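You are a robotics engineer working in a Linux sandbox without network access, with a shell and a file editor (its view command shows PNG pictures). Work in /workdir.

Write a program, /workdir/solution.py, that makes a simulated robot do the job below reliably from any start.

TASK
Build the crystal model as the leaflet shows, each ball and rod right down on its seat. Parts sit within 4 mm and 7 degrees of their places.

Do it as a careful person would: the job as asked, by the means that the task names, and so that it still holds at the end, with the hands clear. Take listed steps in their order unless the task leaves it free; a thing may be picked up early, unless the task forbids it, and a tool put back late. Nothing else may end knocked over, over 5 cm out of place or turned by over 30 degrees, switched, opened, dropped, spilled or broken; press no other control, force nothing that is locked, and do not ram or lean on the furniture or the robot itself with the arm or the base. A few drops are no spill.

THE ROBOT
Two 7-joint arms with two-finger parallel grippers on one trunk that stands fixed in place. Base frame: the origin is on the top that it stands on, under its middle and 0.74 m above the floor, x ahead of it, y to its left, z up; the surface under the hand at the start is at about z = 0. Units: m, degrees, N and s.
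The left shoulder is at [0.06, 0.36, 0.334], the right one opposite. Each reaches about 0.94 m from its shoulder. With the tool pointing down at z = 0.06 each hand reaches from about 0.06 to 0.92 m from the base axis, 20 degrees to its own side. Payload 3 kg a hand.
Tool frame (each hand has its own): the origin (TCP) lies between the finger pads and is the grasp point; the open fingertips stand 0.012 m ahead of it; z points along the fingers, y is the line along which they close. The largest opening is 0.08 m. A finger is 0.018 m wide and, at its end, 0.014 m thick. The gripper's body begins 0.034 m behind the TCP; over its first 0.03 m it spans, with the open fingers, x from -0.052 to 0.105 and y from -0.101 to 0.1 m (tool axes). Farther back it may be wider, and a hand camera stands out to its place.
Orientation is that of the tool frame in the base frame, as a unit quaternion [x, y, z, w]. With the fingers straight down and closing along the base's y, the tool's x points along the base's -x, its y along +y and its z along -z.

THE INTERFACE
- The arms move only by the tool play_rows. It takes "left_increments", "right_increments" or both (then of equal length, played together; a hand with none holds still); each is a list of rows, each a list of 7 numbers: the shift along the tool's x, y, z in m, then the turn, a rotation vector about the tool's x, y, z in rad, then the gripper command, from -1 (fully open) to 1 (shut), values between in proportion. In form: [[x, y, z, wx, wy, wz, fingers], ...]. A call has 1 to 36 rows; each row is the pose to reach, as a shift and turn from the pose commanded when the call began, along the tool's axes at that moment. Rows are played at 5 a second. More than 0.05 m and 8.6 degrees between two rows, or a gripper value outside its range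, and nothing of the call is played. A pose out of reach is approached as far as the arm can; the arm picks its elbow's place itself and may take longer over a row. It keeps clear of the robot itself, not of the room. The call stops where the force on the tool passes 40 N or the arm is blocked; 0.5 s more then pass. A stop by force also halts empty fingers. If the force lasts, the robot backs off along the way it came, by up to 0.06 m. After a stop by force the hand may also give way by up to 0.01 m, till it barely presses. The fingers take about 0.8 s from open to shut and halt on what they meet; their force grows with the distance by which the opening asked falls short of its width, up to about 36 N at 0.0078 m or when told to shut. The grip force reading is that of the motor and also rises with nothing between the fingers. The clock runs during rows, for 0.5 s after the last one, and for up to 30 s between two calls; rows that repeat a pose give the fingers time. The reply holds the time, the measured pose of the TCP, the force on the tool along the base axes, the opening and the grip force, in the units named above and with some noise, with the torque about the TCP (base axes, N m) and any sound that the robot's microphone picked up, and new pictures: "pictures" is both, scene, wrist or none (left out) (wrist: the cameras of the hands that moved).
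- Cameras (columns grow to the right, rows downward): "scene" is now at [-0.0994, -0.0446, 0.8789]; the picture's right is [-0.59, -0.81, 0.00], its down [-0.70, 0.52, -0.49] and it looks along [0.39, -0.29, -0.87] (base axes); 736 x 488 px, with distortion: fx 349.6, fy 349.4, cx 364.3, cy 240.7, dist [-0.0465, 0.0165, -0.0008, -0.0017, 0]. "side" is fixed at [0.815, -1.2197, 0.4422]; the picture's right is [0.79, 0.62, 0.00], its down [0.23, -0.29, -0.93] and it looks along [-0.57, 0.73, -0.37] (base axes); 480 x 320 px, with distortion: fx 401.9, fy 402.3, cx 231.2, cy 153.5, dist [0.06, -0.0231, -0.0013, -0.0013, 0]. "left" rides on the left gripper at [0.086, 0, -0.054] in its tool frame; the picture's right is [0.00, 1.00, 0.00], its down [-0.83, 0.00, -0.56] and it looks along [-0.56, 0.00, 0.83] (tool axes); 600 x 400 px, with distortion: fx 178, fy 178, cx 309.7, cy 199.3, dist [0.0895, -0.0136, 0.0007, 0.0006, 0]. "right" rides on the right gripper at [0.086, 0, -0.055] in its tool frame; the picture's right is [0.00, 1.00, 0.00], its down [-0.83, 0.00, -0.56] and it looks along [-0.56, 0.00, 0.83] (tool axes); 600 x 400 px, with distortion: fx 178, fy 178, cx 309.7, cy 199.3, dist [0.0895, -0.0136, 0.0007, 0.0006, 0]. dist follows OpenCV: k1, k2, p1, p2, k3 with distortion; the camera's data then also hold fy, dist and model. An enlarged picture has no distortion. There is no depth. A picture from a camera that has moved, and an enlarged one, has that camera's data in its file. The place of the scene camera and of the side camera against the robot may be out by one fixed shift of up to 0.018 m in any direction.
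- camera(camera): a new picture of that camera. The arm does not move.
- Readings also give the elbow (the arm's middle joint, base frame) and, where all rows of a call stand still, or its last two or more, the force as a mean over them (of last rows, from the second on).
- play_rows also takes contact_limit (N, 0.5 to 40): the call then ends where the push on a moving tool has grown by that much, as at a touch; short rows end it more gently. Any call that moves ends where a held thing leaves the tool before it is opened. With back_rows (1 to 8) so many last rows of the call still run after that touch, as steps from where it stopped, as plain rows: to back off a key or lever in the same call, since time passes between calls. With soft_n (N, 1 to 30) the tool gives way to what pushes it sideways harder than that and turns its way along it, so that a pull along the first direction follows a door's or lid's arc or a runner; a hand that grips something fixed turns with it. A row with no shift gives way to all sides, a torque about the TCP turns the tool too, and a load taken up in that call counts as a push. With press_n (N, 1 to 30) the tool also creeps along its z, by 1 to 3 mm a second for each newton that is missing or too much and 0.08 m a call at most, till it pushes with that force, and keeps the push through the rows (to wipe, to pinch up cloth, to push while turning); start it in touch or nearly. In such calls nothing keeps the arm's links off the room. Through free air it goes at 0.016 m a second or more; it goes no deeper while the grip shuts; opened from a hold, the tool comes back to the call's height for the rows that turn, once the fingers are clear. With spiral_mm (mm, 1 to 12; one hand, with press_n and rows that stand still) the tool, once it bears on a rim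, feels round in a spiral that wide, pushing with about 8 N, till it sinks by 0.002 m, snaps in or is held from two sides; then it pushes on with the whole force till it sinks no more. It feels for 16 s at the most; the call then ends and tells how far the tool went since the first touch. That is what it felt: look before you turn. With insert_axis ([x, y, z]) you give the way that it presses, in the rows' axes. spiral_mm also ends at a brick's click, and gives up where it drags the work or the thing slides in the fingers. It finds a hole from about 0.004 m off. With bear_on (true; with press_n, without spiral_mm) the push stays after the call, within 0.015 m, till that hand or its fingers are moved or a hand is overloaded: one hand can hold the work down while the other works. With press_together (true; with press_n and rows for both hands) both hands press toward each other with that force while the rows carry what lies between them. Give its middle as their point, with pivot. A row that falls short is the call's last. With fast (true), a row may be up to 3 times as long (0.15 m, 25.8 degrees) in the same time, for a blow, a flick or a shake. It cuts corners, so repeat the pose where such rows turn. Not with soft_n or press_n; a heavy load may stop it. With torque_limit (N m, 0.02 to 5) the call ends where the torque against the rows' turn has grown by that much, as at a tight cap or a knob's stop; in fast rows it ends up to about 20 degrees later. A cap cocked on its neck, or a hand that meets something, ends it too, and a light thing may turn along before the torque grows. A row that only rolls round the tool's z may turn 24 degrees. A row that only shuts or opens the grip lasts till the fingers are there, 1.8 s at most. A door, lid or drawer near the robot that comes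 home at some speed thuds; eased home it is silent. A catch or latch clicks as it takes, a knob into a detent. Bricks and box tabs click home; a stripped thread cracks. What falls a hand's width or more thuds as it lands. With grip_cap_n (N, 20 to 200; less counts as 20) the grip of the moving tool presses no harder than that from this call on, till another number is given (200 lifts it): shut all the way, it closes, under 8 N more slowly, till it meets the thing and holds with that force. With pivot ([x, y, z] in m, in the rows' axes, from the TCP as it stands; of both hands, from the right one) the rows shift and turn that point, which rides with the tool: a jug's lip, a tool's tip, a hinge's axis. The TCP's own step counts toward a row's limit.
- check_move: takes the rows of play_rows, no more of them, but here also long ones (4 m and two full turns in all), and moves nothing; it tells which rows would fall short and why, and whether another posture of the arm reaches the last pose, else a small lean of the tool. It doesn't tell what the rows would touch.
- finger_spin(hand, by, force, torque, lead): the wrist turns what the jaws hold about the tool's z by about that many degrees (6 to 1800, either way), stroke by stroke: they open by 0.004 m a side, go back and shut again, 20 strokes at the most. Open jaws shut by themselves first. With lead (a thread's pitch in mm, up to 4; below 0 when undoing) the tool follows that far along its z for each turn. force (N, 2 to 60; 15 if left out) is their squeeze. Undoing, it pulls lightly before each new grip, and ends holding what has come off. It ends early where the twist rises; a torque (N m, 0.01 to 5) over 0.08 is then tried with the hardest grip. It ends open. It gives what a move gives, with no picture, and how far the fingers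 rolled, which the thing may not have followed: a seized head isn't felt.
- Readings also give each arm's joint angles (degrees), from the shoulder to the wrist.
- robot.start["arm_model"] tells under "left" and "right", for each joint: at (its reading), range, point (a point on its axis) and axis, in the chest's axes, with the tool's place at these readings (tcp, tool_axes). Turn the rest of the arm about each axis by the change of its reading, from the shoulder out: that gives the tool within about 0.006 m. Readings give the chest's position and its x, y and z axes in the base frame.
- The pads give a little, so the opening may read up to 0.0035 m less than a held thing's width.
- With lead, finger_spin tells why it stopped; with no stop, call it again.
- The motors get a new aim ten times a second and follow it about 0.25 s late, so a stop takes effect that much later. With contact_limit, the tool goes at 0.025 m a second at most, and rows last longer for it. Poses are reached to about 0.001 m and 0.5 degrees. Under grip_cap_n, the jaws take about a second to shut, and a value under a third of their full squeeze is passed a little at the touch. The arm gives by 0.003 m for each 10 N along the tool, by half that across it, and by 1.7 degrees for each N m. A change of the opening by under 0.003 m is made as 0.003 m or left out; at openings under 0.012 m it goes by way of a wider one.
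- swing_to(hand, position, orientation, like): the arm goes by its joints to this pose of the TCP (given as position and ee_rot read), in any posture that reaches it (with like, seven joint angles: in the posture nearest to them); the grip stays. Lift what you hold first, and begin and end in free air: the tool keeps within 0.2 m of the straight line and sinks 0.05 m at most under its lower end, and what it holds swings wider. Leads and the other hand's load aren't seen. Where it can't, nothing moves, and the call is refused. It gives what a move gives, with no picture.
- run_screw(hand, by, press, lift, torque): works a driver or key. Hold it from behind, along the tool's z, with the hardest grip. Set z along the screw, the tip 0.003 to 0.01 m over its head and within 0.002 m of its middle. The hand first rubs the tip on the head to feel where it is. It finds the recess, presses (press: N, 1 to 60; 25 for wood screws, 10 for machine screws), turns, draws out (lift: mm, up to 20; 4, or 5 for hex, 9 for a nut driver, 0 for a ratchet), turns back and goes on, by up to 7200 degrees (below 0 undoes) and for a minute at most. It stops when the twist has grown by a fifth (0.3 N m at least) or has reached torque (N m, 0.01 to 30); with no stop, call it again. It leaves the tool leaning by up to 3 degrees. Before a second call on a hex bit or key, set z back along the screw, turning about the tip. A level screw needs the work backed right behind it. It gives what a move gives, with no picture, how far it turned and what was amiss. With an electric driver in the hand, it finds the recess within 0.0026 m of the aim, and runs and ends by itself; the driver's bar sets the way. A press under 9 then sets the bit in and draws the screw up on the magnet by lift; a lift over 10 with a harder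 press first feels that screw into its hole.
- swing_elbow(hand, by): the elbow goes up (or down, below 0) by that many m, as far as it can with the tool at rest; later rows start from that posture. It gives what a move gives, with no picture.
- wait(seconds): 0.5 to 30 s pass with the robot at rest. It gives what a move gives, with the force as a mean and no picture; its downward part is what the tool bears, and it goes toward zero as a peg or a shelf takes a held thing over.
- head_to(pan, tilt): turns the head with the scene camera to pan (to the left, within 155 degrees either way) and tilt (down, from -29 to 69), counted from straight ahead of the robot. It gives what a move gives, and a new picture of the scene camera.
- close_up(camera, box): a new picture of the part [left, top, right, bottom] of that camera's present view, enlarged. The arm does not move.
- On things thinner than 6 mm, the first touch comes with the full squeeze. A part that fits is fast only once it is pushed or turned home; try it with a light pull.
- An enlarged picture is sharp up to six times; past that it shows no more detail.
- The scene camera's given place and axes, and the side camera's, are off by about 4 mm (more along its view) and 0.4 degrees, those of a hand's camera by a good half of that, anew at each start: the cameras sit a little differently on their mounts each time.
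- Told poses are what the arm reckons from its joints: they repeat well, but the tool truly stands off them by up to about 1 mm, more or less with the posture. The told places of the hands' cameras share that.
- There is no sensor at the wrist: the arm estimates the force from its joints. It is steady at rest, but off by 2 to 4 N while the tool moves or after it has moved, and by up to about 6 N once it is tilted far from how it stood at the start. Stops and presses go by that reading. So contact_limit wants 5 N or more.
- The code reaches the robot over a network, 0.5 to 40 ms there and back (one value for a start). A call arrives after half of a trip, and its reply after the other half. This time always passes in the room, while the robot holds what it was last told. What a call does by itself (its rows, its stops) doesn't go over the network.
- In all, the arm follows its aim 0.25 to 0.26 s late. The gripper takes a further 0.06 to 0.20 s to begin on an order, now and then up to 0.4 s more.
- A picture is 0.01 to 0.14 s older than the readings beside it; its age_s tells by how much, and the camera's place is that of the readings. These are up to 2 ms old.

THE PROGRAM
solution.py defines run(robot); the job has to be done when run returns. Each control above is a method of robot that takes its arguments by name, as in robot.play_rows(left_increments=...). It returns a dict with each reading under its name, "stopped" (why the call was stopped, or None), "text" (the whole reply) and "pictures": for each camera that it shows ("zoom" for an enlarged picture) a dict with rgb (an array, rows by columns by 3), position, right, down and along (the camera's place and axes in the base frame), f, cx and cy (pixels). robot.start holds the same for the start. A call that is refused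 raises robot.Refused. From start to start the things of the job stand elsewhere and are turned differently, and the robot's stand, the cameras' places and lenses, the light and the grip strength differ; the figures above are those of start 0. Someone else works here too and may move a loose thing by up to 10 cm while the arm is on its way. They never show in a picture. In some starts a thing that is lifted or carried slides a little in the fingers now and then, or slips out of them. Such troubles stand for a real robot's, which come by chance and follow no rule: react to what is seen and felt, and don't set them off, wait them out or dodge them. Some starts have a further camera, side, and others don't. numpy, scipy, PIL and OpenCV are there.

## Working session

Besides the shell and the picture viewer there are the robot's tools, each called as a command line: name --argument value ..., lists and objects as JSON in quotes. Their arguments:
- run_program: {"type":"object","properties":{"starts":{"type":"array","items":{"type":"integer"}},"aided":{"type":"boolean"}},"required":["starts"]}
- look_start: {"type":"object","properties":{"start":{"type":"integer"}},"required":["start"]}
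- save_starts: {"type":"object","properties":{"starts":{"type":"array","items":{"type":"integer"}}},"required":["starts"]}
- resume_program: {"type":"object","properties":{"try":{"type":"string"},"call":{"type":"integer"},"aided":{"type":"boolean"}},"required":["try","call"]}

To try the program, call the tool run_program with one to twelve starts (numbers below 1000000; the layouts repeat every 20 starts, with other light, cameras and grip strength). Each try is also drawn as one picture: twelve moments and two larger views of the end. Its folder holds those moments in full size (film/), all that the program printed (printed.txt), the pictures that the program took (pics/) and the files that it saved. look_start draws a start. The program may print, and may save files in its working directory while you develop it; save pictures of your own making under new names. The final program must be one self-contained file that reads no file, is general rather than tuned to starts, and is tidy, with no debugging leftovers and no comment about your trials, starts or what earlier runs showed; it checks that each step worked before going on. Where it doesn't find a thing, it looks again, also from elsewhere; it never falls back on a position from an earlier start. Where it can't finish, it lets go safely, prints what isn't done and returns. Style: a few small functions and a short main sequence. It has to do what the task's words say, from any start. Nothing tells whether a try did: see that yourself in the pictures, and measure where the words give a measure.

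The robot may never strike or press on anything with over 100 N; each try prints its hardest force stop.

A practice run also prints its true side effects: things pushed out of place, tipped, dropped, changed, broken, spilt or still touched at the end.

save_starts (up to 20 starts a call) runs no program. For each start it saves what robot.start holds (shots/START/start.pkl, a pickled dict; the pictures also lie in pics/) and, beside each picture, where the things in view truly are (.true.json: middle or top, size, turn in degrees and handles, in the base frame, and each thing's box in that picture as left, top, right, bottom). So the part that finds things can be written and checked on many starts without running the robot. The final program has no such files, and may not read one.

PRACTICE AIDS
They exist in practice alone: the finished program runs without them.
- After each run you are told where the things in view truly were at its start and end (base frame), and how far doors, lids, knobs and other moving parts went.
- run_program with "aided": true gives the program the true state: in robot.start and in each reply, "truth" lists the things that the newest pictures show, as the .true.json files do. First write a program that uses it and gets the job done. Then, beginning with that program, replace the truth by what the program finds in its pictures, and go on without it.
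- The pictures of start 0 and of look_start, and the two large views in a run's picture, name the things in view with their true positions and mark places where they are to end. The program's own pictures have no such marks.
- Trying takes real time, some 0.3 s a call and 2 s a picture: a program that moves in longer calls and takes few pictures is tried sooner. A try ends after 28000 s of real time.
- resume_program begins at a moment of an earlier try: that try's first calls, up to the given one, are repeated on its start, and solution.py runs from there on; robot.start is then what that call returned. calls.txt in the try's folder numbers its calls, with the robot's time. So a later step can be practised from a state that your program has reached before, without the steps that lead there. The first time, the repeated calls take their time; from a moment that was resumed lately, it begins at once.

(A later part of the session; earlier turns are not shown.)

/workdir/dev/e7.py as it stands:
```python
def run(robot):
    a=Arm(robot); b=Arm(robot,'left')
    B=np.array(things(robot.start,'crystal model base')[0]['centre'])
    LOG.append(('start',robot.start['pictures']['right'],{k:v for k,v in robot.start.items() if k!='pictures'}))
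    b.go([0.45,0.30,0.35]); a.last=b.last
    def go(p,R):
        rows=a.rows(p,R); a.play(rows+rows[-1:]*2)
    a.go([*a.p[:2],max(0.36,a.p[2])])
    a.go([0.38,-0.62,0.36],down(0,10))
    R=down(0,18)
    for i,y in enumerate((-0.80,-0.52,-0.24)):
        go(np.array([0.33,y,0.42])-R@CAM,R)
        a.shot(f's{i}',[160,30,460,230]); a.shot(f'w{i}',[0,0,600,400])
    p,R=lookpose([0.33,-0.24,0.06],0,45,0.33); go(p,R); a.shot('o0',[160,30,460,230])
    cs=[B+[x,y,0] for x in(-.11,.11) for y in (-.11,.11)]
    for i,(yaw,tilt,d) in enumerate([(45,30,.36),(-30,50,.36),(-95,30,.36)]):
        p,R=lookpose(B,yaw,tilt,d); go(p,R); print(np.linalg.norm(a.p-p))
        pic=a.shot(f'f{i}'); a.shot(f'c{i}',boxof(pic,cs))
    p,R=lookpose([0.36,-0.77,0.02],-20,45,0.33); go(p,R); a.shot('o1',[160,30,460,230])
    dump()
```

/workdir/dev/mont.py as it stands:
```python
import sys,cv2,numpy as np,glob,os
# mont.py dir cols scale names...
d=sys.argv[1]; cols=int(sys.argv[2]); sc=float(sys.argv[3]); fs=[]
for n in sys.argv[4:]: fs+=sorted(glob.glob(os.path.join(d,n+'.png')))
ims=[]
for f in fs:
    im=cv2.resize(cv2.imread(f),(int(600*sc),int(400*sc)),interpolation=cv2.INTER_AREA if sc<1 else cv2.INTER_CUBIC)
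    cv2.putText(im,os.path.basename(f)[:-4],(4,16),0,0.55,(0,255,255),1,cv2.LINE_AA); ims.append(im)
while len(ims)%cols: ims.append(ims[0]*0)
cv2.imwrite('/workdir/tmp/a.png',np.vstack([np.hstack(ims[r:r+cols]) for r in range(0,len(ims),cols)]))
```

```bash
cd /workdir && cat tmp/cal.py && ls shots/0 shots/0/pics && python3 -c "
import json
print(json.dumps(json.load(open('shots/0/pics/000_scene.true.json')))[:3000])"
```

```text
import sys; sys.path.insert(0,'dev')
from lib0 import *
from scipy.optimize import least_squares
L={n:(p,s) for n,p,s in pickle.load(open('runs/008_start5/log.pkl','rb'))}
B=np.array([0.306,-0.491,0.02])
offs=[(.07,0),(0,.07),(-.07,0),(0,-.07)]
def hole(pic,P):
    uv=proj(pic,P); g=pic['rgb'].astype('f4').mean(2)
    r=0.009*pic['f']/np.linalg.norm(P-pic['position'])*1.3
    Y,X=np.mgrid[:g.shape[0],:g.shape[1]]; m=(X-uv[0])**2+(Y-uv[1])**2<r*r
    if m.sum()<20: return None
    bg=np.median(g[m]); gs=cv2.GaussianBlur(g,(0,0),0.7)
    d=((gs<bg*0.8)&m).astype('u1'); n,lab,st,c=cv2.connectedComponentsWithStats(d)
    if n<2: return None
    k=1+np.argmax(st[1:,4]); c=c[k]; rr=np.sqrt(st[k,4]/np.pi)
    pts=[]
    for a in np.linspace(0,2*np.pi,48,endpoint=False):
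        t=np.arange(rr*0.4,rr*1.8,0.1); dd=np.array([np.cos(a),np.sin(a)]); q=c+t[:,None]*dd
        v=cv2.remap(gs,q[None,:,0].astype('f4'),q[None,:,1].astype('f4'),cv2.INTER_CUBIC)[0]
        from scipy.ndimage import gaussian_filter1d
        gr=gaussian_filter1d(v,5,order=1); pts.append(q[np.argmax(gr)])
    e=cv2.fitEllipse(np.array(pts,'f4')); return np.array(e[0]),max(e[1])/pic['f']*((P-pic['position'])@pic['along'])
for kind in ('z6','zall'):
  obs=[]
  for i in range(14):
    for j,o in enumerate(offs):
        pic,s=L[f'z{i:02d}_{j}' if kind=='z6' else f'z{i:02d}']
        h=hole(pic,B+[*o,0])
        if h is not None and 0.005<h[1]<0.011: obs.append((i,j,pic,h[0],h[1],s))
  print(len(obs),'dia',np.median([o[4] for o in obs]))
  def res(x,sub=None):
    out=[]
    for i,j,pic,uv,_,s in obs:
        if sub is not None and i not in sub: continue
        Rc=np.array([pic['right'],pic['down'],pic['along']]).T
        c=pic['position']+Rc@x[:3]; Rc=Rc@Rot.from_rotvec(x[3:6]).as_matrix()
        P=x[6:9]+Rot.from_rotvec([0,0,x[9]]).apply([*offs[j],0])*(1+x[10]*(sub is None))
        d=Rc.T@(P-c); out.append((np.array([pic['cx'],pic['cy']])+pic['f']*d[:2]/d[2]-uv)/pic['f']*d[2]*1000)
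    return np.array(out).ravel()
  x0=np.r_[np.zeros(6),B,0,0]
  print('before',res(x0).std())
  r=least_squares(res,x0,loss='soft_l1',f_scale=0.3,x_scale=0.01); print(r.x[:3]*1e3,np.degrees(r.x[3:6]),r.x[6:9],np.degrees(r.x[9]),r.x[10],r.fun.std())
  e=r.fun.reshape(-1,2)
  for i in range(14): print(i,np.round(np.array([e[k] for k,o in enumerate(obs) if o[0]==i]).ravel(),2))
  for sub in ([0,2,4,7],[1,4,8,13],[2,3,7,10]):
    r=least_squares(res,x0,args=(sub,),x_scale=0.01); print(sub,r.x[:3]*1e3,np.degrees(r.x[3:6]),r.x[6:9],r.fun.std())
# camera in tool
A=[]
for i in range(14):
    pic,s=L[f'z{i:02d}']; R=Rot.from_quat(s['right_ee_rot']).as_matrix()
    A.append(np.r_[R.T@(pic['position']-s['right_position']),R.T@pic['along'],R.T@pic['right']])
print(np.mean(A,0),np.std(A,0))
shots/0:
pics
start.pkl

shots/0/pics:
000_left.json
000_left.png
000_left.true.json
000_right.json
000_right.png
000_right.true.json
000_scene.json
000_scene.png
000_scene.true.json
000_side.json
000_side.png
000_side.true.json
{"time_s": 0.0, "things": [{"name": "crystal model base", "centre": [0.255, -0.5, 0.018], "size": [0.2, 0.2, 0.036], "yaw": 95.0, "tilt": 0, "foot_top_z": [0.0, 0.036], "box": [369, 181, 444, 242]}, {"name": "green ball", "centre": [0.356, -0.881, 0.025], "size": [0.038, 0.038, 0.033], "yaw": 87.0, "tilt": 0, "foot_top_z": [0.008, 0.041], "box": [476, 138, 488, 148]}, {"name": "green ball", "centre": [0.359, -0.827, 0.025], "size": [0.038, 0.038, 0.033], "yaw": 87.0, "tilt": 0, "foot_top_z": [0.008, 0.041], "box": [465, 143, 476, 155]}, {"name": "green ball", "centre": [0.363, -0.719, 0.025], "size": [0.038, 0.038, 0.033], "yaw": 87.0, "tilt": 0, "foot_top_z": [0.008, 0.041], "box": [440, 156, 452, 168]}, {"name": "green ball", "centre": [0.366, -0.665, 0.025], "size": [0.038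, 0.038, 0.033], "yaw": 87.0, "tilt": 0, "foot_top_z": [0.008, 0.041], "box": [427, 163, 440, 176]}, {"name": "green ball", "centre": [0.301, -0.878, 0.025], "size": [0.038, 0.038, 0.033], "yaw": 87.0, "tilt": 0, "foot_top_z": [0.008, 0.041], "box": [488, 146, 500, 158]}, {"name": "green ball", "centre": [0.306, -0.77, 0.025], "size": [0.038, 0.038, 0.033], "yaw": 87.0, "tilt": 0, "foot_top_z": [0.008, 0.041], "box": [464, 160, 476, 172]}, {"name": "green ball", "centre": [0.308, -0.717, 0.025], "size": [0.038, 0.038, 0.033], "yaw": 87.0, "tilt": 0, "foot_top_z": [0.008, 0.041], "box": [451, 167, 463, 179]}, {"name": "green ball", "centre": [0.311, -0.663, 0.025], "size": [0.038, 0.038, 0.033], "yaw": 87.0, "tilt": 0, "foot_top_z": [0.008, 0.041], "box": [438, 175, 451, 187]}, {"name": "red ball", "centre": [0.361, -0.773, 0.025], "size": [0.036, 0.036, 0.033], "yaw": 87.0, "tilt": 0, "foot_top_z": [0.008, 0.041], "box": [453, 150, 464, 161]}, {"name": "red ball", "centre": [0.304, -0.824, 0.025], "size": [0.036, 0.036, 0.033], "yaw": 87.0, "tilt": 0, "foot_top_z": [0.008, 0.041], "box": [476, 154, 488, 165]}, {"name": "square frame", "centre": [0.188, -0.765, 0.021], "size": [0.159, 0.159, 0.008], "yaw": 87.0, "tilt": 0, "foot_top_z": [0.017, 0.025], "box": [460, 164, 531, 209]}, {"name": "stemmed red ball", "centre": [0.305, -0.322, 0.073], "size": [0.036, 0.036, 0.119], "yaw": 92.0, "tilt": 0, "foot_top_z": [0.013, 0.132], "box": [350, 214, 363, 239]}, {"name": "corner rod", "centre": [0.185, -0.327, 0.075], "size": [0.01, 0.01, 0.135], "yaw": 92.0, "tilt": 0, "foot_top_z": [0.007, 0.142], "box": [383, 246, 387, 270]}, {"name": "stemmed red ball", "centre": [0.303, -0.262, 0.073], "size": [0.036, 0.036, 0.119], "yaw": 92.0, "tilt": 0, "foot_top_z": [0.013, 0.132], "box":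 [331, 225, 345, 251]}, {"name": "corner rod", "centre": [0.183, -0.267, 0.075], "size": [0.01, 0.01, 0.135], "yaw": 92.0, "tilt": 0, "foot_top_z": [0.007, 0.142], "box": [365, 260, 369, 282]}]}
```

```bash
cd /workdir && cat dev/lib0.py dev/e7.py > solution.py && python3 dev/mont.py runs/011_start0 3 0.9 's?' 'o?' 'c?' w1
```

```text
(no output)
```

View /workdir/tmp/a.png

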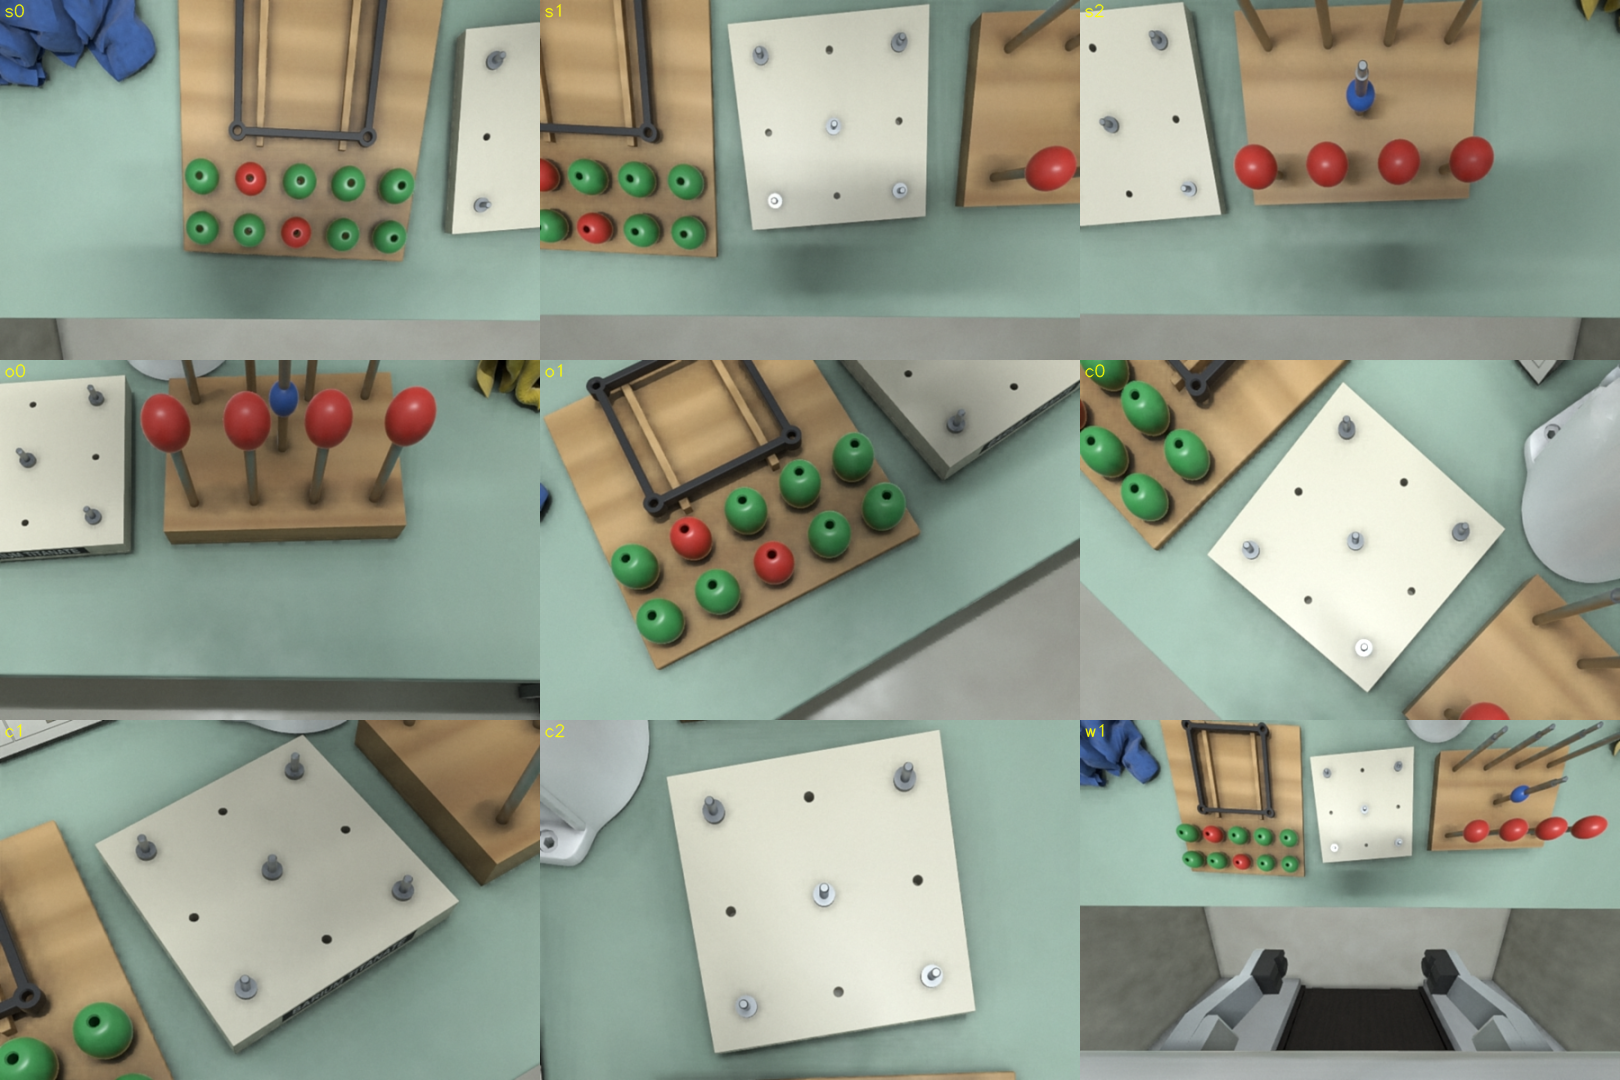

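run_program --starts '[10,11,12,13,14,15,16,17,18,19]' --aided true

```text
start 10: the program ran to its end; ended at 25 s after 25 calls; force stops 0; side effects: none; picture: runs/012_start10/film.png
truly, at the start (base frame, m): crystal model base middle [0.325, -0.548, 0.018], turned -92.0 degrees; green ball middle [0.445, -0.933, 0.025], turned 90.0 degrees; green ball middle [0.445, -0.879, 0.025], turned 90.0 degrees; green ball middle [0.445, -0.771, 0.025], turned 90.0 degrees; green ball middle [0.445, -0.717, 0.025], turned 90.0 degrees; green ball middle [0.39, -0.933, 0.025], turned 90.0 degrees; green ball middle [0.39, -0.825, 0.025], turned 90.0 degrees; green ball middle [0.39, -0.771, 0.025], turned 90.0 degrees; green ball middle [0.357, -0.702, 0.025], turned 111.0 degrees; red ball middle [0.445, -0.825, 0.025], turned 90.0 degrees; red ball middle [0.39, -0.879, 0.025], turned 90.0 degrees; square frame middle [0.272, -0.825, 0.021], turned 90.0 degrees; stemmed red ball middle [0.417, -0.375, 0.073], turned 90.0 degrees; corner rod middle [0.297, -0.375, 0.075], turned 90.0 degrees; stemmed red ball middle [0.417, -0.315, 0.073], turned 90.0 degrees; corner rod middle [0.297, -0.315, 0.075], turned 90.0 degrees
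truly, at the end (base frame, m): crystal model base middle [0.325, -0.548, 0.018], turned -92.0 degrees; green ball middle [0.445, -0.933, 0.025], turned 90.0 degrees; green ball middle [0.445, -0.879, 0.025], turned 90.0 degrees; green ball middle [0.445, -0.771, 0.025], turned 90.0 degrees; green ball middle [0.445, -0.717, 0.025], turned 90.0 degrees; green ball middle [0.39, -0.933, 0.025], turned 90.0 degrees; green ball middle [0.39, -0.825, 0.025], turned 90.0 degrees; green ball middle [0.39, -0.771, 0.025], turned 90.0 degrees; green ball middle [0.357, -0.702, 0.025], turned 111.0 degrees; red ball middle [0.445, -0.825, 0.025], turned 90.0 degrees; red ball middle [0.39, -0.879, 0.025], turned 90.0 degrees; square frame middle [0.272, -0.825, 0.021], turned 90.0 degrees; stemmed red ball middle [0.417, -0.375, 0.073], turned 90.0 degrees; corner rod middle [0.297, -0.375, 0.075], turned 90.0 degrees; stemmed red ball middle [0.417, -0.315, 0.073], turned 90.0 degrees; corner rod middle [0.297, -0.315, 0.075], turned 90.0 degrees
0.0008963740860160548
0.0012881876147809413
0.0004421420799911913

start 11: the program ran to its end; ended at 28 s after 25 calls; force stops 0; side effects: none; picture: runs/012_start11/film.png
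truly, at the start (base frame, m): crystal model base middle [0.313, -0.564, 0.018], turned 89.0 degrees; green ball middle [0.461, -0.936, 0.025], turned 89.0 degrees; green ball middle [0.462, -0.882, 0.025], turned 89.0 degrees; green ball middle [0.464, -0.774, 0.025], turned 89.0 degrees; green ball middle [0.465, -0.72, 0.025], turned 89.0 degrees; green ball middle [0.406, -0.935, 0.025], turned 89.0 degrees; green ball middle [0.408, -0.827, 0.025], turned 89.0 degrees; green ball middle [0.409, -0.773, 0.025], turned 89.0 degrees; green ball middle [0.41, -0.719, 0.025], turned 89.0 degrees; red ball middle [0.463, -0.828, 0.025], turned 89.0 degrees; red ball middle [0.407, -0.881, 0.025], turned 89.0 degrees; square frame middle [0.29, -0.825, 0.021], turned 89.0 degrees; stemmed red ball middle [0.435, -0.368, 0.073], turned 91.0 degrees; corner rod middle [0.315, -0.37, 0.075], turned 91.0 degrees; stemmed red ball middle [0.434, -0.308, 0.073], turned 91.0 degrees; corner rod middle [0.314, -0.31, 0.075], turned 91.0 degrees
truly, at the end (base frame, m): crystal model base middle [0.313, -0.564, 0.018], turned 89.0 degrees; green ball middle [0.461, -0.936, 0.025], turned 89.0 degrees; green ball middle [0.462, -0.882, 0.025], turned 89.0 degrees; green ball middle [0.464, -0.774, 0.025], turned 89.0 degrees; green ball middle [0.465, -0.72, 0.025], turned 89.0 degrees; green ball middle [0.406, -0.935, 0.025], turned 89.0 degrees; green ball middle [0.408, -0.827, 0.025], turned 89.0 degrees; green ball middle [0.409, -0.773, 0.025], turned 89.0 degrees; green ball middle [0.41, -0.719, 0.025], turned 89.0 degrees; red ball middle [0.463, -0.828, 0.025], turned 89.0 degrees; red ball middle [0.407, -0.881, 0.025], turned 89.0 degrees; square frame middle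 [0.29, -0.825, 0.021], turned 89.0 degrees; stemmed red ball middle [0.435, -0.368, 0.073], turned 91.0 degrees; corner rod middle [0.315, -0.37, 0.075], turned 91.0 degrees; stemmed red ball middle [0.434, -0.308, 0.073], turned 91.0 degrees; corner rod middle [0.314, -0.31, 0.075], turned 91.0 degrees
0.0012451922889027635
0.001005822131583164
0.0021972280812124676

start 12: the program ran to its end; ended at 30 s after 25 calls; force stops 0; side effects: none; picture: runs/012_start12/film.png
truly, at the start (base frame, m): crystal model base middle [0.385, -0.481, 0.018], turned -79.0 degrees; green ball middle [0.432, -0.885, 0.025], turned 91.0 degrees; green ball middle [0.431, -0.831, 0.025], turned 91.0 degrees; green ball middle [0.43, -0.723, 0.025], turned 91.0 degrees; green ball middle [0.429, -0.669, 0.025], turned 91.0 degrees; green ball middle [0.377, -0.885, 0.025], turned 91.0 degrees; green ball middle [0.376, -0.777, 0.025], turned 91.0 degrees; green ball middle [0.375, -0.723, 0.025], turned 91.0 degrees; green ball middle [0.344, -0.611, 0.018], turned -4.0 degrees; red ball middle [0.431, -0.777, 0.025], turned 91.0 degrees; red ball middle [0.376, -0.831, 0.025], turned 91.0 degrees; square frame middle [0.258, -0.779, 0.021], turned 91.0 degrees; stemmed red ball middle [0.385, -0.32, 0.073], turned 90.0 degrees; corner rod middle [0.265, -0.32, 0.075], turned 90.0 degrees; stemmed red ball middle [0.385, -0.26, 0.073], turned 90.0 degrees; corner rod middle [0.265, -0.26, 0.075], turned 90.0 degrees
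truly, at the end (base frame, m): crystal model base middle [0.385, -0.481, 0.018], turned -79.0 degrees; green ball middle [0.432, -0.885, 0.025], turned 91.0 degrees; green ball middle [0.431, -0.831, 0.025], turned 91.0 degrees; green ball middle [0.43, -0.723, 0.025], turned 91.0 degrees; green ball middle [0.429, -0.669, 0.025], turned 91.0 degrees; green ball middle [0.377, -0.885, 0.025], turned 91.0 degrees; green ball middle [0.376, -0.777, 0.025], turned 91.0 degrees; green ball middle [0.375, -0.723, 0.025], turned 91.0 degrees; green ball middle [0.344, -0.611, 0.018], turned -4.0 degrees; red ball middle [0.431, -0.777, 0.025], turned 91.0 degrees; red ball middle [0.376, -0.831, 0.025], turned 91.0 degrees; square frame middle [0.258, -0.779, 0.021], turned 91.0 degrees; stemmed red ball middle [0.385, -0.32, 0.073], turned 90.0 degrees; corner rod middle [0.265, -0.32, 0.075], turned 90.0 degrees; stemmed red ball middle [0.385, -0.26, 0.073], turned 90.0 degrees; corner rod middle [0.265, -0.26, 0.075], turned 90.0 degrees
0.0008980426068537617
0.028055750820314623
0.0009921907733074539

start 13: the program ran to its end; ended at 26 s after 25 calls; force stops 0; side effects: none; picture: runs/012_start13/film.png
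truly, at the start (base frame, m): crystal model base middle [0.347, -0.499, 0.018], turned 76.0 degrees; green ball middle [0.41, -0.885, 0.025], turned 88.0 degrees; green ball middle [0.411, -0.831, 0.025], turned 88.0 degrees; green ball middle [0.414, -0.723, 0.025], turned 88.0 degrees; green ball middle [0.416, -0.669, 0.025], turned 88.0 degrees; green ball middle [0.355, -0.884, 0.025], turned 88.0 degrees; green ball middle [0.358, -0.776, 0.025], turned 88.0 degrees; green ball middle [0.359, -0.722, 0.025], turned 88.0 degrees; green ball middle [0.361, -0.668, 0.025], turned 88.0 degrees; red ball middle [0.413, -0.777, 0.025], turned 88.0 degrees; red ball middle [0.356, -0.83, 0.025], turned 88.0 degrees; square frame middle [0.24, -0.772, 0.021], turned 88.0 degrees; stemmed red ball middle [0.406, -0.318, 0.073], turned 93.0 degrees; corner rod middle [0.286, -0.324, 0.075], turned 93.0 degrees; stemmed red ball middle [0.403, -0.258, 0.073], turned 93.0 degrees; corner rod middle [0.283, -0.264, 0.075], turned 93.0 degrees
truly, at the end (base frame, m): crystal model base middle [0.347, -0.499, 0.018], turned 76.0 degrees; green ball middle [0.41, -0.885, 0.025], turned 88.0 degrees; green ball middle [0.411, -0.831, 0.025], turned 88.0 degrees; green ball middle [0.414, -0.723, 0.025], turned 88.0 degrees; green ball middle [0.416, -0.669, 0.025], turned 88.0 degrees; green ball middle [0.355, -0.884, 0.025], turned 88.0 degrees; green ball middle [0.358, -0.776, 0.025], turned 88.0 degrees; green ball middle [0.359, -0.722, 0.025], turned 88.0 degrees; green ball middle [0.361, -0.668, 0.025], turned 88.0 degrees; red ball middle [0.413, -0.777, 0.025], turned 88.0 degrees; red ball middle [0.356, -0.83, 0.025], turned 88.0 degrees; square frame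 middle [0.24, -0.772, 0.021], turned 88.0 degrees; stemmed red ball middle [0.406, -0.318, 0.073], turned 93.0 degrees; corner rod middle [0.286, -0.324, 0.075], turned 93.0 degrees; stemmed red ball middle [0.403, -0.258, 0.073], turned 93.0 degrees; corner rod middle [0.283, -0.264, 0.075], turned 93.0 degrees
0.0003725756144618161
0.00041904649784412775
0.0007613737963843757

start 14: the program ran to its end; ended at 27 s after 25 calls; force stops 0; side effects: none; picture: runs/012_start14/film.png
truly, at the start (base frame, m): crystal model base middle [0.327, -0.549, 0.018], turned 7.0 degrees; green ball middle [0.45, -0.926, 0.025], turned 94.0 degrees; green ball middle [0.447, -0.872, 0.025], turned 94.0 degrees; green ball middle [0.44, -0.764, 0.025], turned 94.0 degrees; green ball middle [0.436, -0.71, 0.025], turned 94.0 degrees; green ball middle [0.395, -0.93, 0.025], turned 94.0 degrees; green ball middle [0.388, -0.822, 0.025], turned 94.0 degrees; green ball middle [0.385, -0.768, 0.025], turned 94.0 degrees; green ball middle [0.369, -0.698, 0.025], turned -8.0 degrees; red ball middle [0.443, -0.818, 0.025], turned 94.0 degrees; red ball middle [0.392, -0.876, 0.025], turned 94.0 degrees; square frame middle [0.27, -0.83, 0.021], turned 94.0 degrees; stemmed red ball middle [0.385, -0.37, 0.073], turned 90.0 degrees; corner rod middle [0.265, -0.37, 0.075], turned 90.0 degrees; stemmed red ball middle [0.385, -0.31, 0.073], turned 90.0 degrees; corner rod middle [0.265, -0.31, 0.075], turned 90.0 degrees
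truly, at the end (base frame, m): crystal model base middle [0.327, -0.549, 0.018], turned 7.0 degrees; green ball middle [0.45, -0.926, 0.025], turned 94.0 degrees; green ball middle [0.447, -0.872, 0.025], turned 94.0 degrees; green ball middle [0.44, -0.764, 0.025], turned 94.0 degrees; green ball middle [0.436, -0.71, 0.025], turned 94.0 degrees; green ball middle [0.395, -0.93, 0.025], turned 94.0 degrees; green ball middle [0.388, -0.822, 0.025], turned 94.0 degrees; green ball middle [0.385, -0.768, 0.025], turned 94.0 degrees; green ball middle [0.369, -0.698, 0.025], turned -8.0 degrees; red ball middle [0.443, -0.818, 0.025], turned 94.0 degrees; red ball middle [0.392, -0.876, 0.025], turned 94.0 degrees; square frame middle [0.27, -0.83, 0.021], turned 94.0 degrees; stemmed red ball middle [0.385, -0.37, 0.073], turned 90.0 degrees; corner rod middle [0.265, -0.37, 0.075], turned 90.0 degrees; stemmed red ball middle [0.385, -0.31, 0.073], turned 90.0 degrees; corner rod middle [0.265, -0.31, 0.075], turned 90.0 degrees
0.0006269843570038951
0.0005916733088996474
0.0005594583386299258

start 15: the program ran to its end; ended at 25 s after 25 calls; force stops 0; side effects: none; picture: runs/012_start15/film.png
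truly, at the start (base frame, m): crystal model base middle [0.278, -0.476, 0.018], turned -98.0 degrees; green ball middle [0.414, -0.878, 0.025], turned 88.0 degrees; green ball middle [0.415, -0.825, 0.025], turned 88.0 degrees; green ball middle [0.418, -0.717, 0.025], turned 88.0 degrees; green ball middle [0.42, -0.663, 0.025], turned 88.0 degrees; green ball middle [0.359, -0.877, 0.025], turned 88.0 degrees; green ball middle [0.362, -0.769, 0.025], turned 88.0 degrees; green ball middle [0.363, -0.715, 0.025], turned 88.0 degrees; green ball middle [0.436, -0.576, 0.017], turned 15.0 degrees; red ball middle [0.417, -0.771, 0.025], turned 88.0 degrees; red ball middle [0.36, -0.823, 0.025], turned 88.0 degrees; square frame middle [0.244, -0.766, 0.021], turned 88.0 degrees; stemmed red ball middle [0.385, -0.32, 0.073], turned 90.0 degrees; corner rod middle [0.265, -0.32, 0.075], turned 90.0 degrees; stemmed red ball middle [0.385, -0.26, 0.073], turned 90.0 degrees; corner rod middle [0.265, -0.26, 0.075], turned 90.0 degrees
truly, at the end (base frame, m): crystal model base middle [0.278, -0.476, 0.018], turned -98.0 degrees; green ball middle [0.414, -0.878, 0.025], turned 88.0 degrees; green ball middle [0.415, -0.825, 0.025], turned 88.0 degrees; green ball middle [0.418, -0.717, 0.025], turned 88.0 degrees; green ball middle [0.42, -0.663, 0.025], turned 88.0 degrees; green ball middle [0.359, -0.877, 0.025], turned 88.0 degrees; green ball middle [0.362, -0.769, 0.025], turned 88.0 degrees; green ball middle [0.363, -0.715, 0.025], turned 88.0 degrees; green ball middle [0.436, -0.576, 0.017], turned 15.0 degrees; red ball middle [0.417, -0.771, 0.025], turned 88.0 degrees; red ball middle [0.36, -0.823, 0.025], turned 88.0 degrees; square frame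 middle [0.244, -0.766, 0.021], turned 88.0 degrees; stemmed red ball middle [0.385, -0.32, 0.073], turned 90.0 degrees; corner rod middle [0.265, -0.32, 0.075], turned 90.0 degrees; stemmed red ball middle [0.385, -0.26, 0.073], turned 90.0 degrees; corner rod middle [0.265, -0.26, 0.075], turned 90.0 degrees
0.0008222550733021676
0.0005083375344227214
0.0015065850524267014

start 16: the program ran to its end; ended at 25 s after 25 calls; force stops 0; side effects: none; picture: runs/012_start16/film.png
truly, at the start (base frame, m): crystal model base middle [0.302, -0.511, 0.018], turned 88.0 degrees; green ball middle [0.461, -0.892, 0.025], turned 89.0 degrees; green ball middle [0.462, -0.838, 0.025], turned 89.0 degrees; green ball middle [0.463, -0.73, 0.025], turned 89.0 degrees; green ball middle [0.464, -0.677, 0.025], turned 89.0 degrees; green ball middle [0.406, -0.892, 0.025], turned 89.0 degrees; green ball middle [0.407, -0.784, 0.025], turned 89.0 degrees; green ball middle [0.408, -0.73, 0.025], turned 89.0 degrees; green ball middle [0.388, -0.66, 0.025], turned -89.0 degrees; red ball middle [0.462, -0.784, 0.025], turned 89.0 degrees; red ball middle [0.407, -0.838, 0.025], turned 89.0 degrees; square frame middle [0.289, -0.782, 0.021], turned 89.0 degrees; stemmed red ball middle [0.375, -0.333, 0.073], turned 85.0 degrees; corner rod middle [0.256, -0.323, 0.075], turned 85.0 degrees; stemmed red ball middle [0.38, -0.273, 0.073], turned 85.0 degrees; corner rod middle [0.261, -0.263, 0.075], turned 85.0 degrees
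truly, at the end (base frame, m): crystal model base middle [0.302, -0.511, 0.018], turned 88.0 degrees; green ball middle [0.461, -0.892, 0.025], turned 89.0 degrees; green ball middle [0.462, -0.838, 0.025], turned 89.0 degrees; green ball middle [0.463, -0.73, 0.025], turned 89.0 degrees; green ball middle [0.464, -0.677, 0.025], turned 89.0 degrees; green ball middle [0.406, -0.892, 0.025], turned 89.0 degrees; green ball middle [0.407, -0.784, 0.025], turned 89.0 degrees; green ball middle [0.408, -0.73, 0.025], turned 89.0 degrees; green ball middle [0.388, -0.66, 0.025], turned -89.0 degrees; red ball middle [0.462, -0.784, 0.025], turned 89.0 degrees; red ball middle [0.407, -0.838, 0.025], turned 89.0 degrees; square frame middle [0.289, -0.782, 0.021], turned 89.0 degrees; stemmed red ball middle [0.375, -0.333, 0.073], turned 85.0 degrees; corner rod middle [0.256, -0.323, 0.075], turned 85.0 degrees; stemmed red ball middle [0.38, -0.273, 0.073], turned 85.0 degrees; corner rod middle [0.261, -0.263, 0.075], turned 85.0 degrees
0.0005052376688642798
0.0005644642502172947
0.00084760912416396

start 17: the program ran to its end; ended at 26 s after 25 calls; force stops 0; side effects: none; picture: runs/012_start17/film.png
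truly, at the start (base frame, m): crystal model base middle [0.328, -0.499, 0.018], turned -102.0 degrees; green ball middle [0.445, -0.883, 0.025], turned 90.0 degrees; green ball middle [0.445, -0.829, 0.025], turned 90.0 degrees; green ball middle [0.445, -0.721, 0.025], turned 90.0 degrees; green ball middle [0.445, -0.667, 0.025], turned 90.0 degrees; green ball middle [0.39, -0.883, 0.025], turned 90.0 degrees; green ball middle [0.39, -0.775, 0.025], turned 90.0 degrees; green ball middle [0.39, -0.721, 0.025], turned 90.0 degrees; green ball middle [0.39, -0.667, 0.025], turned 90.0 degrees; red ball middle [0.445, -0.775, 0.025], turned 90.0 degrees; red ball middle [0.39, -0.829, 0.025], turned 90.0 degrees; square frame middle [0.272, -0.775, 0.021], turned 90.0 degrees; stemmed red ball middle [0.373, -0.32, 0.073], turned 88.0 degrees; corner rod middle [0.253, -0.316, 0.075], turned 88.0 degrees; stemmed red ball middle [0.375, -0.26, 0.073], turned 88.0 degrees; corner rod middle [0.255, -0.256, 0.075], turned 88.0 degrees
truly, at the end (base frame, m): crystal model base middle [0.328, -0.499, 0.018], turned -102.0 degrees; green ball middle [0.445, -0.883, 0.025], turned 90.0 degrees; green ball middle [0.445, -0.829, 0.025], turned 90.0 degrees; green ball middle [0.445, -0.721, 0.025], turned 90.0 degrees; green ball middle [0.445, -0.667, 0.025], turned 90.0 degrees; green ball middle [0.39, -0.883, 0.025], turned 90.0 degrees; green ball middle [0.39, -0.775, 0.025], turned 90.0 degrees; green ball middle [0.39, -0.721, 0.025], turned 90.0 degrees; green ball middle [0.39, -0.667, 0.025], turned 90.0 degrees; red ball middle [0.445, -0.775, 0.025], turned 90.0 degrees; red ball middle [0.39, -0.829, 0.025], turned 90.0 degrees; square frame middle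 [0.272, -0.775, 0.021], turned 90.0 degrees; stemmed red ball middle [0.373, -0.32, 0.073], turned 88.0 degrees; corner rod middle [0.253, -0.316, 0.075], turned 88.0 degrees; stemmed red ball middle [0.375, -0.26, 0.073], turned 88.0 degrees; corner rod middle [0.255, -0.256, 0.075], turned 88.0 degrees
0.0011514004833795026
0.00037143676077192956
0.0008569781055344314

start 18: the program ran to its end; ended at 25 s after 25 calls; force stops 0; side effects: none; picture: runs/012_start18/film.png
truly, at the start (base frame, m): crystal model base middle [0.398, -0.54, 0.018], turned 88.0 degrees; green ball middle [0.495, -0.917, 0.025], turned 93.0 degrees; green ball middle [0.492, -0.863, 0.025], turned 93.0 degrees; green ball middle [0.486, -0.755, 0.025], turned 93.0 degrees; green ball middle [0.483, -0.701, 0.025], turned 93.0 degrees; green ball middle [0.44, -0.92, 0.025], turned 93.0 degrees; green ball middle [0.434, -0.812, 0.025], turned 93.0 degrees; green ball middle [0.431, -0.758, 0.025], turned 93.0 degrees; green ball middle [0.428, -0.705, 0.025], turned 93.0 degrees; red ball middle [0.489, -0.809, 0.025], turned 93.0 degrees; red ball middle [0.437, -0.866, 0.025], turned 93.0 degrees; square frame middle [0.316, -0.819, 0.021], turned 93.0 degrees; stemmed red ball middle [0.414, -0.374, 0.073], turned 87.0 degrees; corner rod middle [0.294, -0.369, 0.075], turned 87.0 degrees; stemmed red ball middle [0.417, -0.315, 0.073], turned 87.0 degrees; corner rod middle [0.297, -0.309, 0.075], turned 87.0 degrees
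truly, at the end (base frame, m): crystal model base middle [0.398, -0.54, 0.018], turned 88.0 degrees; green ball middle [0.495, -0.917, 0.025], turned 93.0 degrees; green ball middle [0.492, -0.863, 0.025], turned 93.0 degrees; green ball middle [0.486, -0.755, 0.025], turned 93.0 degrees; green ball middle [0.483, -0.701, 0.025], turned 93.0 degrees; green ball middle [0.44, -0.92, 0.025], turned 93.0 degrees; green ball middle [0.434, -0.812, 0.025], turned 93.0 degrees; green ball middle [0.431, -0.758, 0.025], turned 93.0 degrees; green ball middle [0.428, -0.705, 0.025], turned 93.0 degrees; red ball middle [0.489, -0.809, 0.025], turned 93.0 degrees; red ball middle [0.437, -0.866, 0.025], turned 93.0 degrees; square frame middle [0.316, -0.819, 0.021], turned 93.0 degrees; stemmed red ball middle [0.414, -0.374, 0.073], turned 87.0 degrees; corner rod middle [0.294, -0.369, 0.075], turned 87.0 degrees; stemmed red ball middle [0.417, -0.315, 0.073], turned 87.0 degrees; corner rod middle [0.297, -0.309, 0.075], turned 87.0 degrees
0.0011389173352555932
0.012980139003337986
0.001443067554068932

start 19: the program ran to its end; ended at 28 s after 25 calls; force stops 0; side effects: none; picture: runs/012_start19/film.png
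truly, at the start (base frame, m): crystal model base middle [0.26, -0.492, 0.018], turned 18.0 degrees; green ball middle [0.395, -0.883, 0.025], turned 90.0 degrees; green ball middle [0.395, -0.829, 0.025], turned 90.0 degrees; green ball middle [0.395, -0.721, 0.025], turned 90.0 degrees; green ball middle [0.395, -0.667, 0.025], turned 90.0 degrees; green ball middle [0.34, -0.883, 0.025], turned 90.0 degrees; green ball middle [0.34, -0.775, 0.025], turned 90.0 degrees; green ball middle [0.34, -0.721, 0.025], turned 90.0 degrees; green ball middle [0.34, -0.667, 0.025], turned 90.0 degrees; red ball middle [0.395, -0.775, 0.025], turned 90.0 degrees; red ball middle [0.34, -0.829, 0.025], turned 90.0 degrees; square frame middle [0.222, -0.775, 0.021], turned 90.0 degrees; stemmed red ball middle [0.335, -0.32, 0.073], turned 90.0 degrees; corner rod middle [0.215, -0.32, 0.075], turned 90.0 degrees; stemmed red ball middle [0.335, -0.26, 0.073], turned 90.0 degrees; corner rod middle [0.215, -0.26, 0.075], turned 90.0 degrees
truly, at the end (base frame, m): crystal model base middle [0.26, -0.492, 0.018], turned 18.0 degrees; green ball middle [0.395, -0.883, 0.025], turned 90.0 degrees; green ball middle [0.395, -0.829, 0.025], turned 90.0 degrees; green ball middle [0.395, -0.721, 0.025], turned 90.0 degrees; green ball middle [0.395, -0.667, 0.025], turned 90.0 degrees; green ball middle [0.34, -0.883, 0.025], turned 90.0 degrees; green ball middle [0.34, -0.775, 0.025], turned 90.0 degrees; green ball middle [0.34, -0.721, 0.025], turned 90.0 degrees; green ball middle [0.34, -0.667, 0.025], turned 90.0 degrees; red ball middle [0.395, -0.775, 0.025], turned 90.0 degrees; red ball middle [0.34, -0.829, 0.025], turned 90.0 degrees; square frame middle [0.222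, -0.775, 0.021], turned 90.0 degrees; stemmed red ball middle [0.335, -0.32, 0.073], turned 90.0 degrees; corner rod middle [0.215, -0.32, 0.075], turned 90.0 degrees; stemmed red ball middle [0.335, -0.26, 0.073], turned 90.0 degrees; corner rod middle [0.215, -0.26, 0.075], turned 90.0 degrees
0.0004668771626026029
0.0023135498566359213
0.00026565869586981413
```

```bash
cd /workdir && mkdir -p sv && for k in $(seq 0 19); do d=runs/011_start$k; [ $k -ge 10 ] && d=runs/012_start$k; ln -sfn ../$d sv/$k; done; mkdir -p tmp/m && rm -f tmp/m/* && for k in 1 9 12 15 16 10; do for n in s0 s1 s2; do cp sv/$k/$n.png tmp/m/$(printf %02d $k)_$n.png; done; done; python3 dev/mont.py tmp/m 3 0.8 '*'
```

```text
(no output)
```

View /workdir/tmp/a.png

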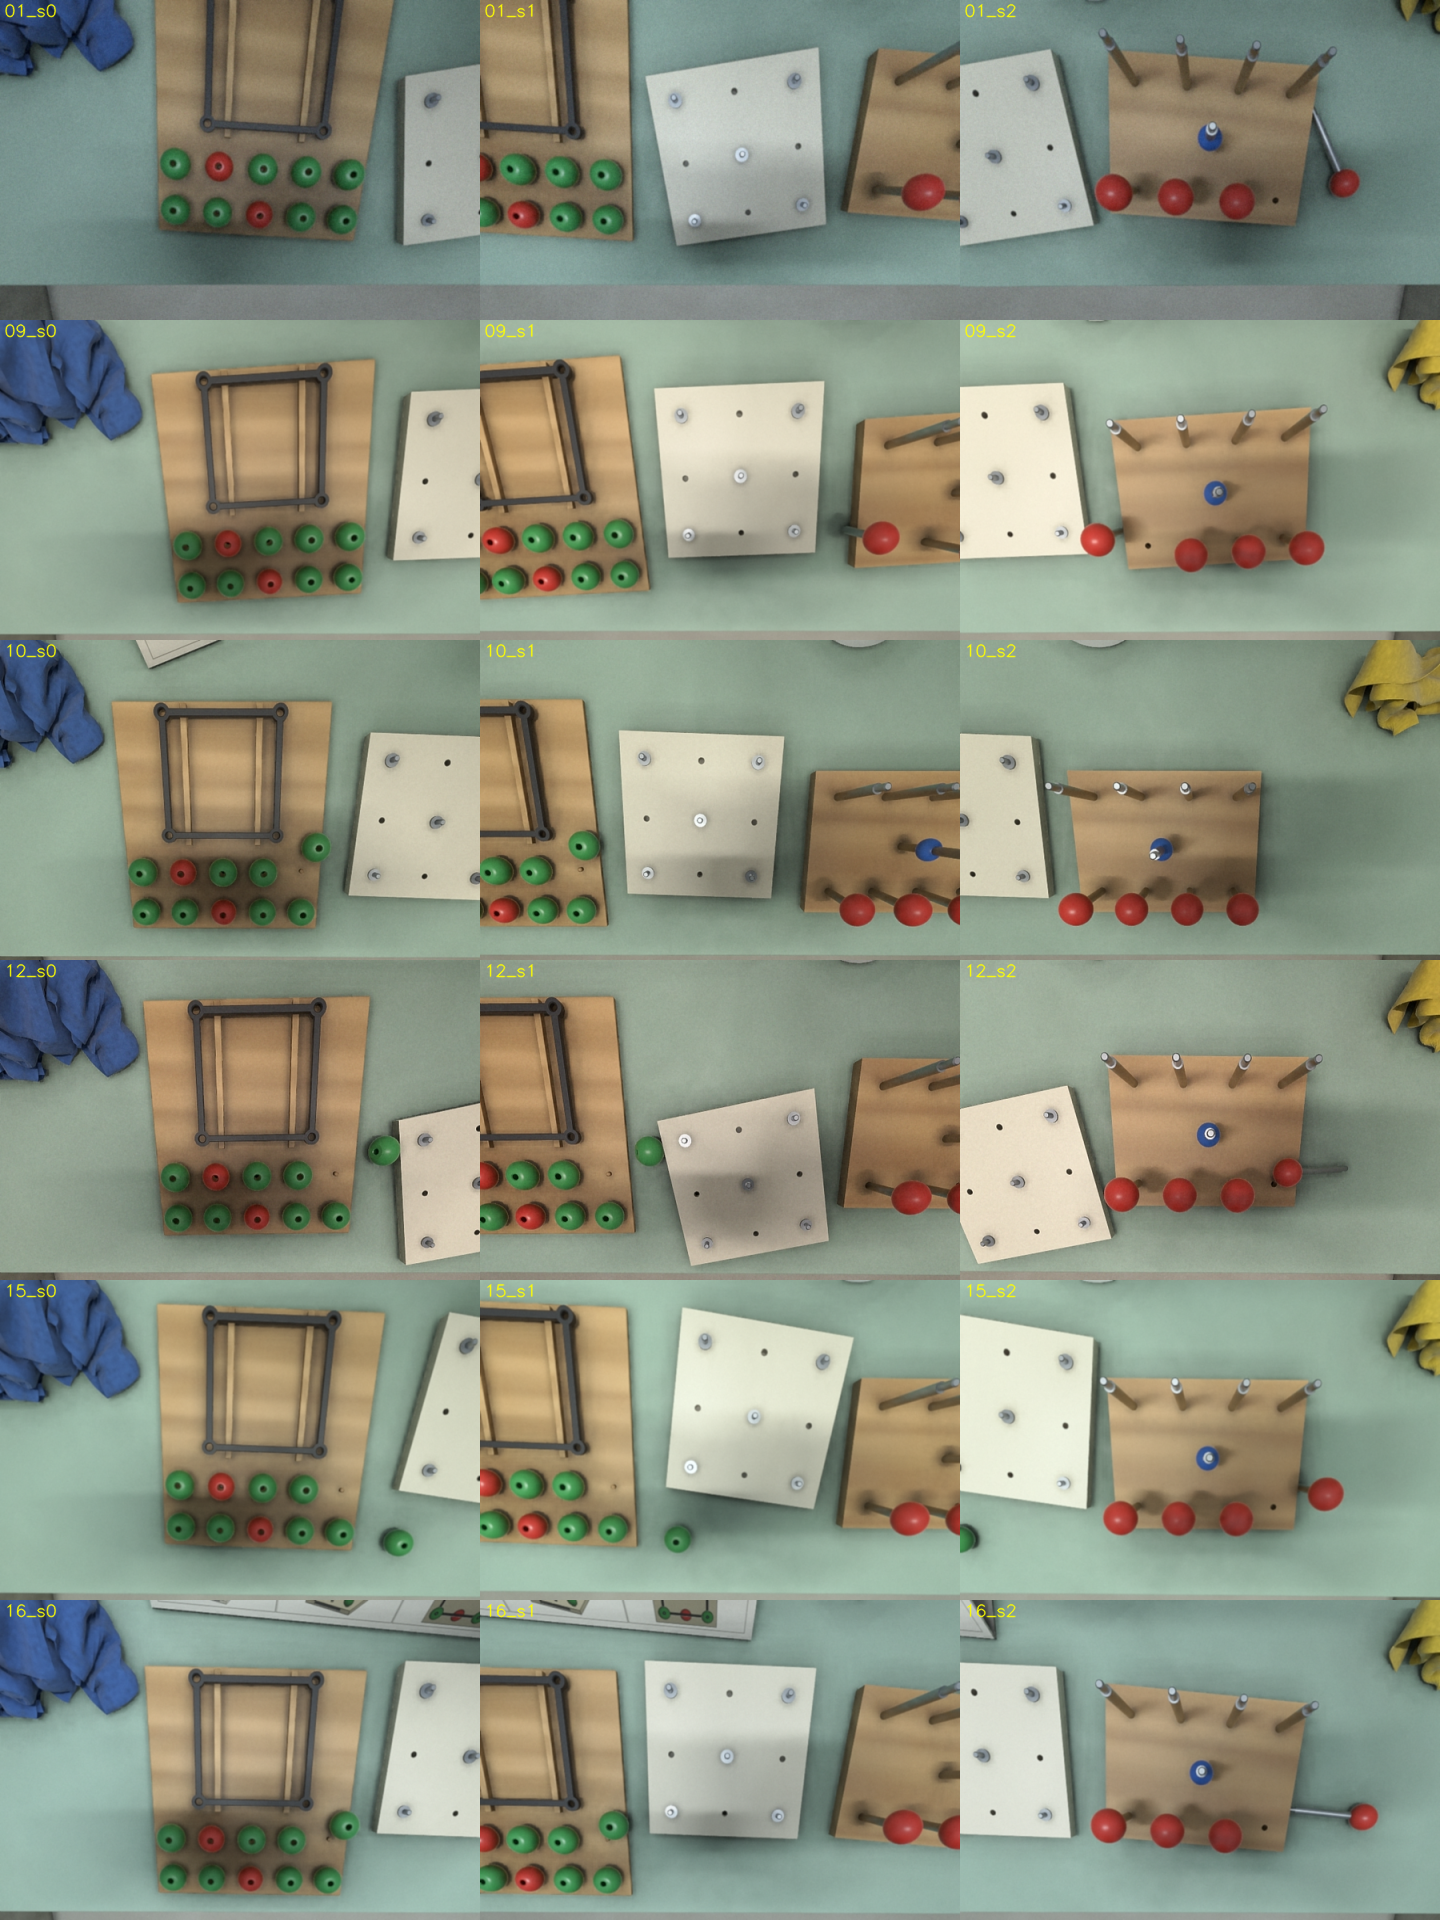

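```bash
cd /workdir && python3 - <<'E'
import cv2,numpy as np,glob
ims=[]
for k in range(20):
    f=f'shots/{k}/pics/000_scene.png'
    im=cv2.imread(f)[90:400,300:700]
    im=cv2.resize(im,(400,310)); cv2.putText(im,str(k),(4,20),0,0.7,(0,255,255),2); ims.append(im)
cv2.imwrite('tmp/a.png',np.vstack([np.hstack(ims[r:r+5]) for r in range(0,20,5)]))
ims=[]
for k in range(20):
    f=f'shots/{k}/pics/000_side.png'
    im=cv2.imread(f)
    if im is None: continue
    cv2.putText(im,str(k),(4,20),0,0.7,(0,255,255),2); ims.append(cv2.resize(im,(480,320)))
print(len(ims))
ims=ims[:8]
cv2.imwrite('tmp/b.png',np.vstack([np.hstack(ims[r:r+4]) for r in range(0,len(ims),4)]))
E
```

```text
20
```

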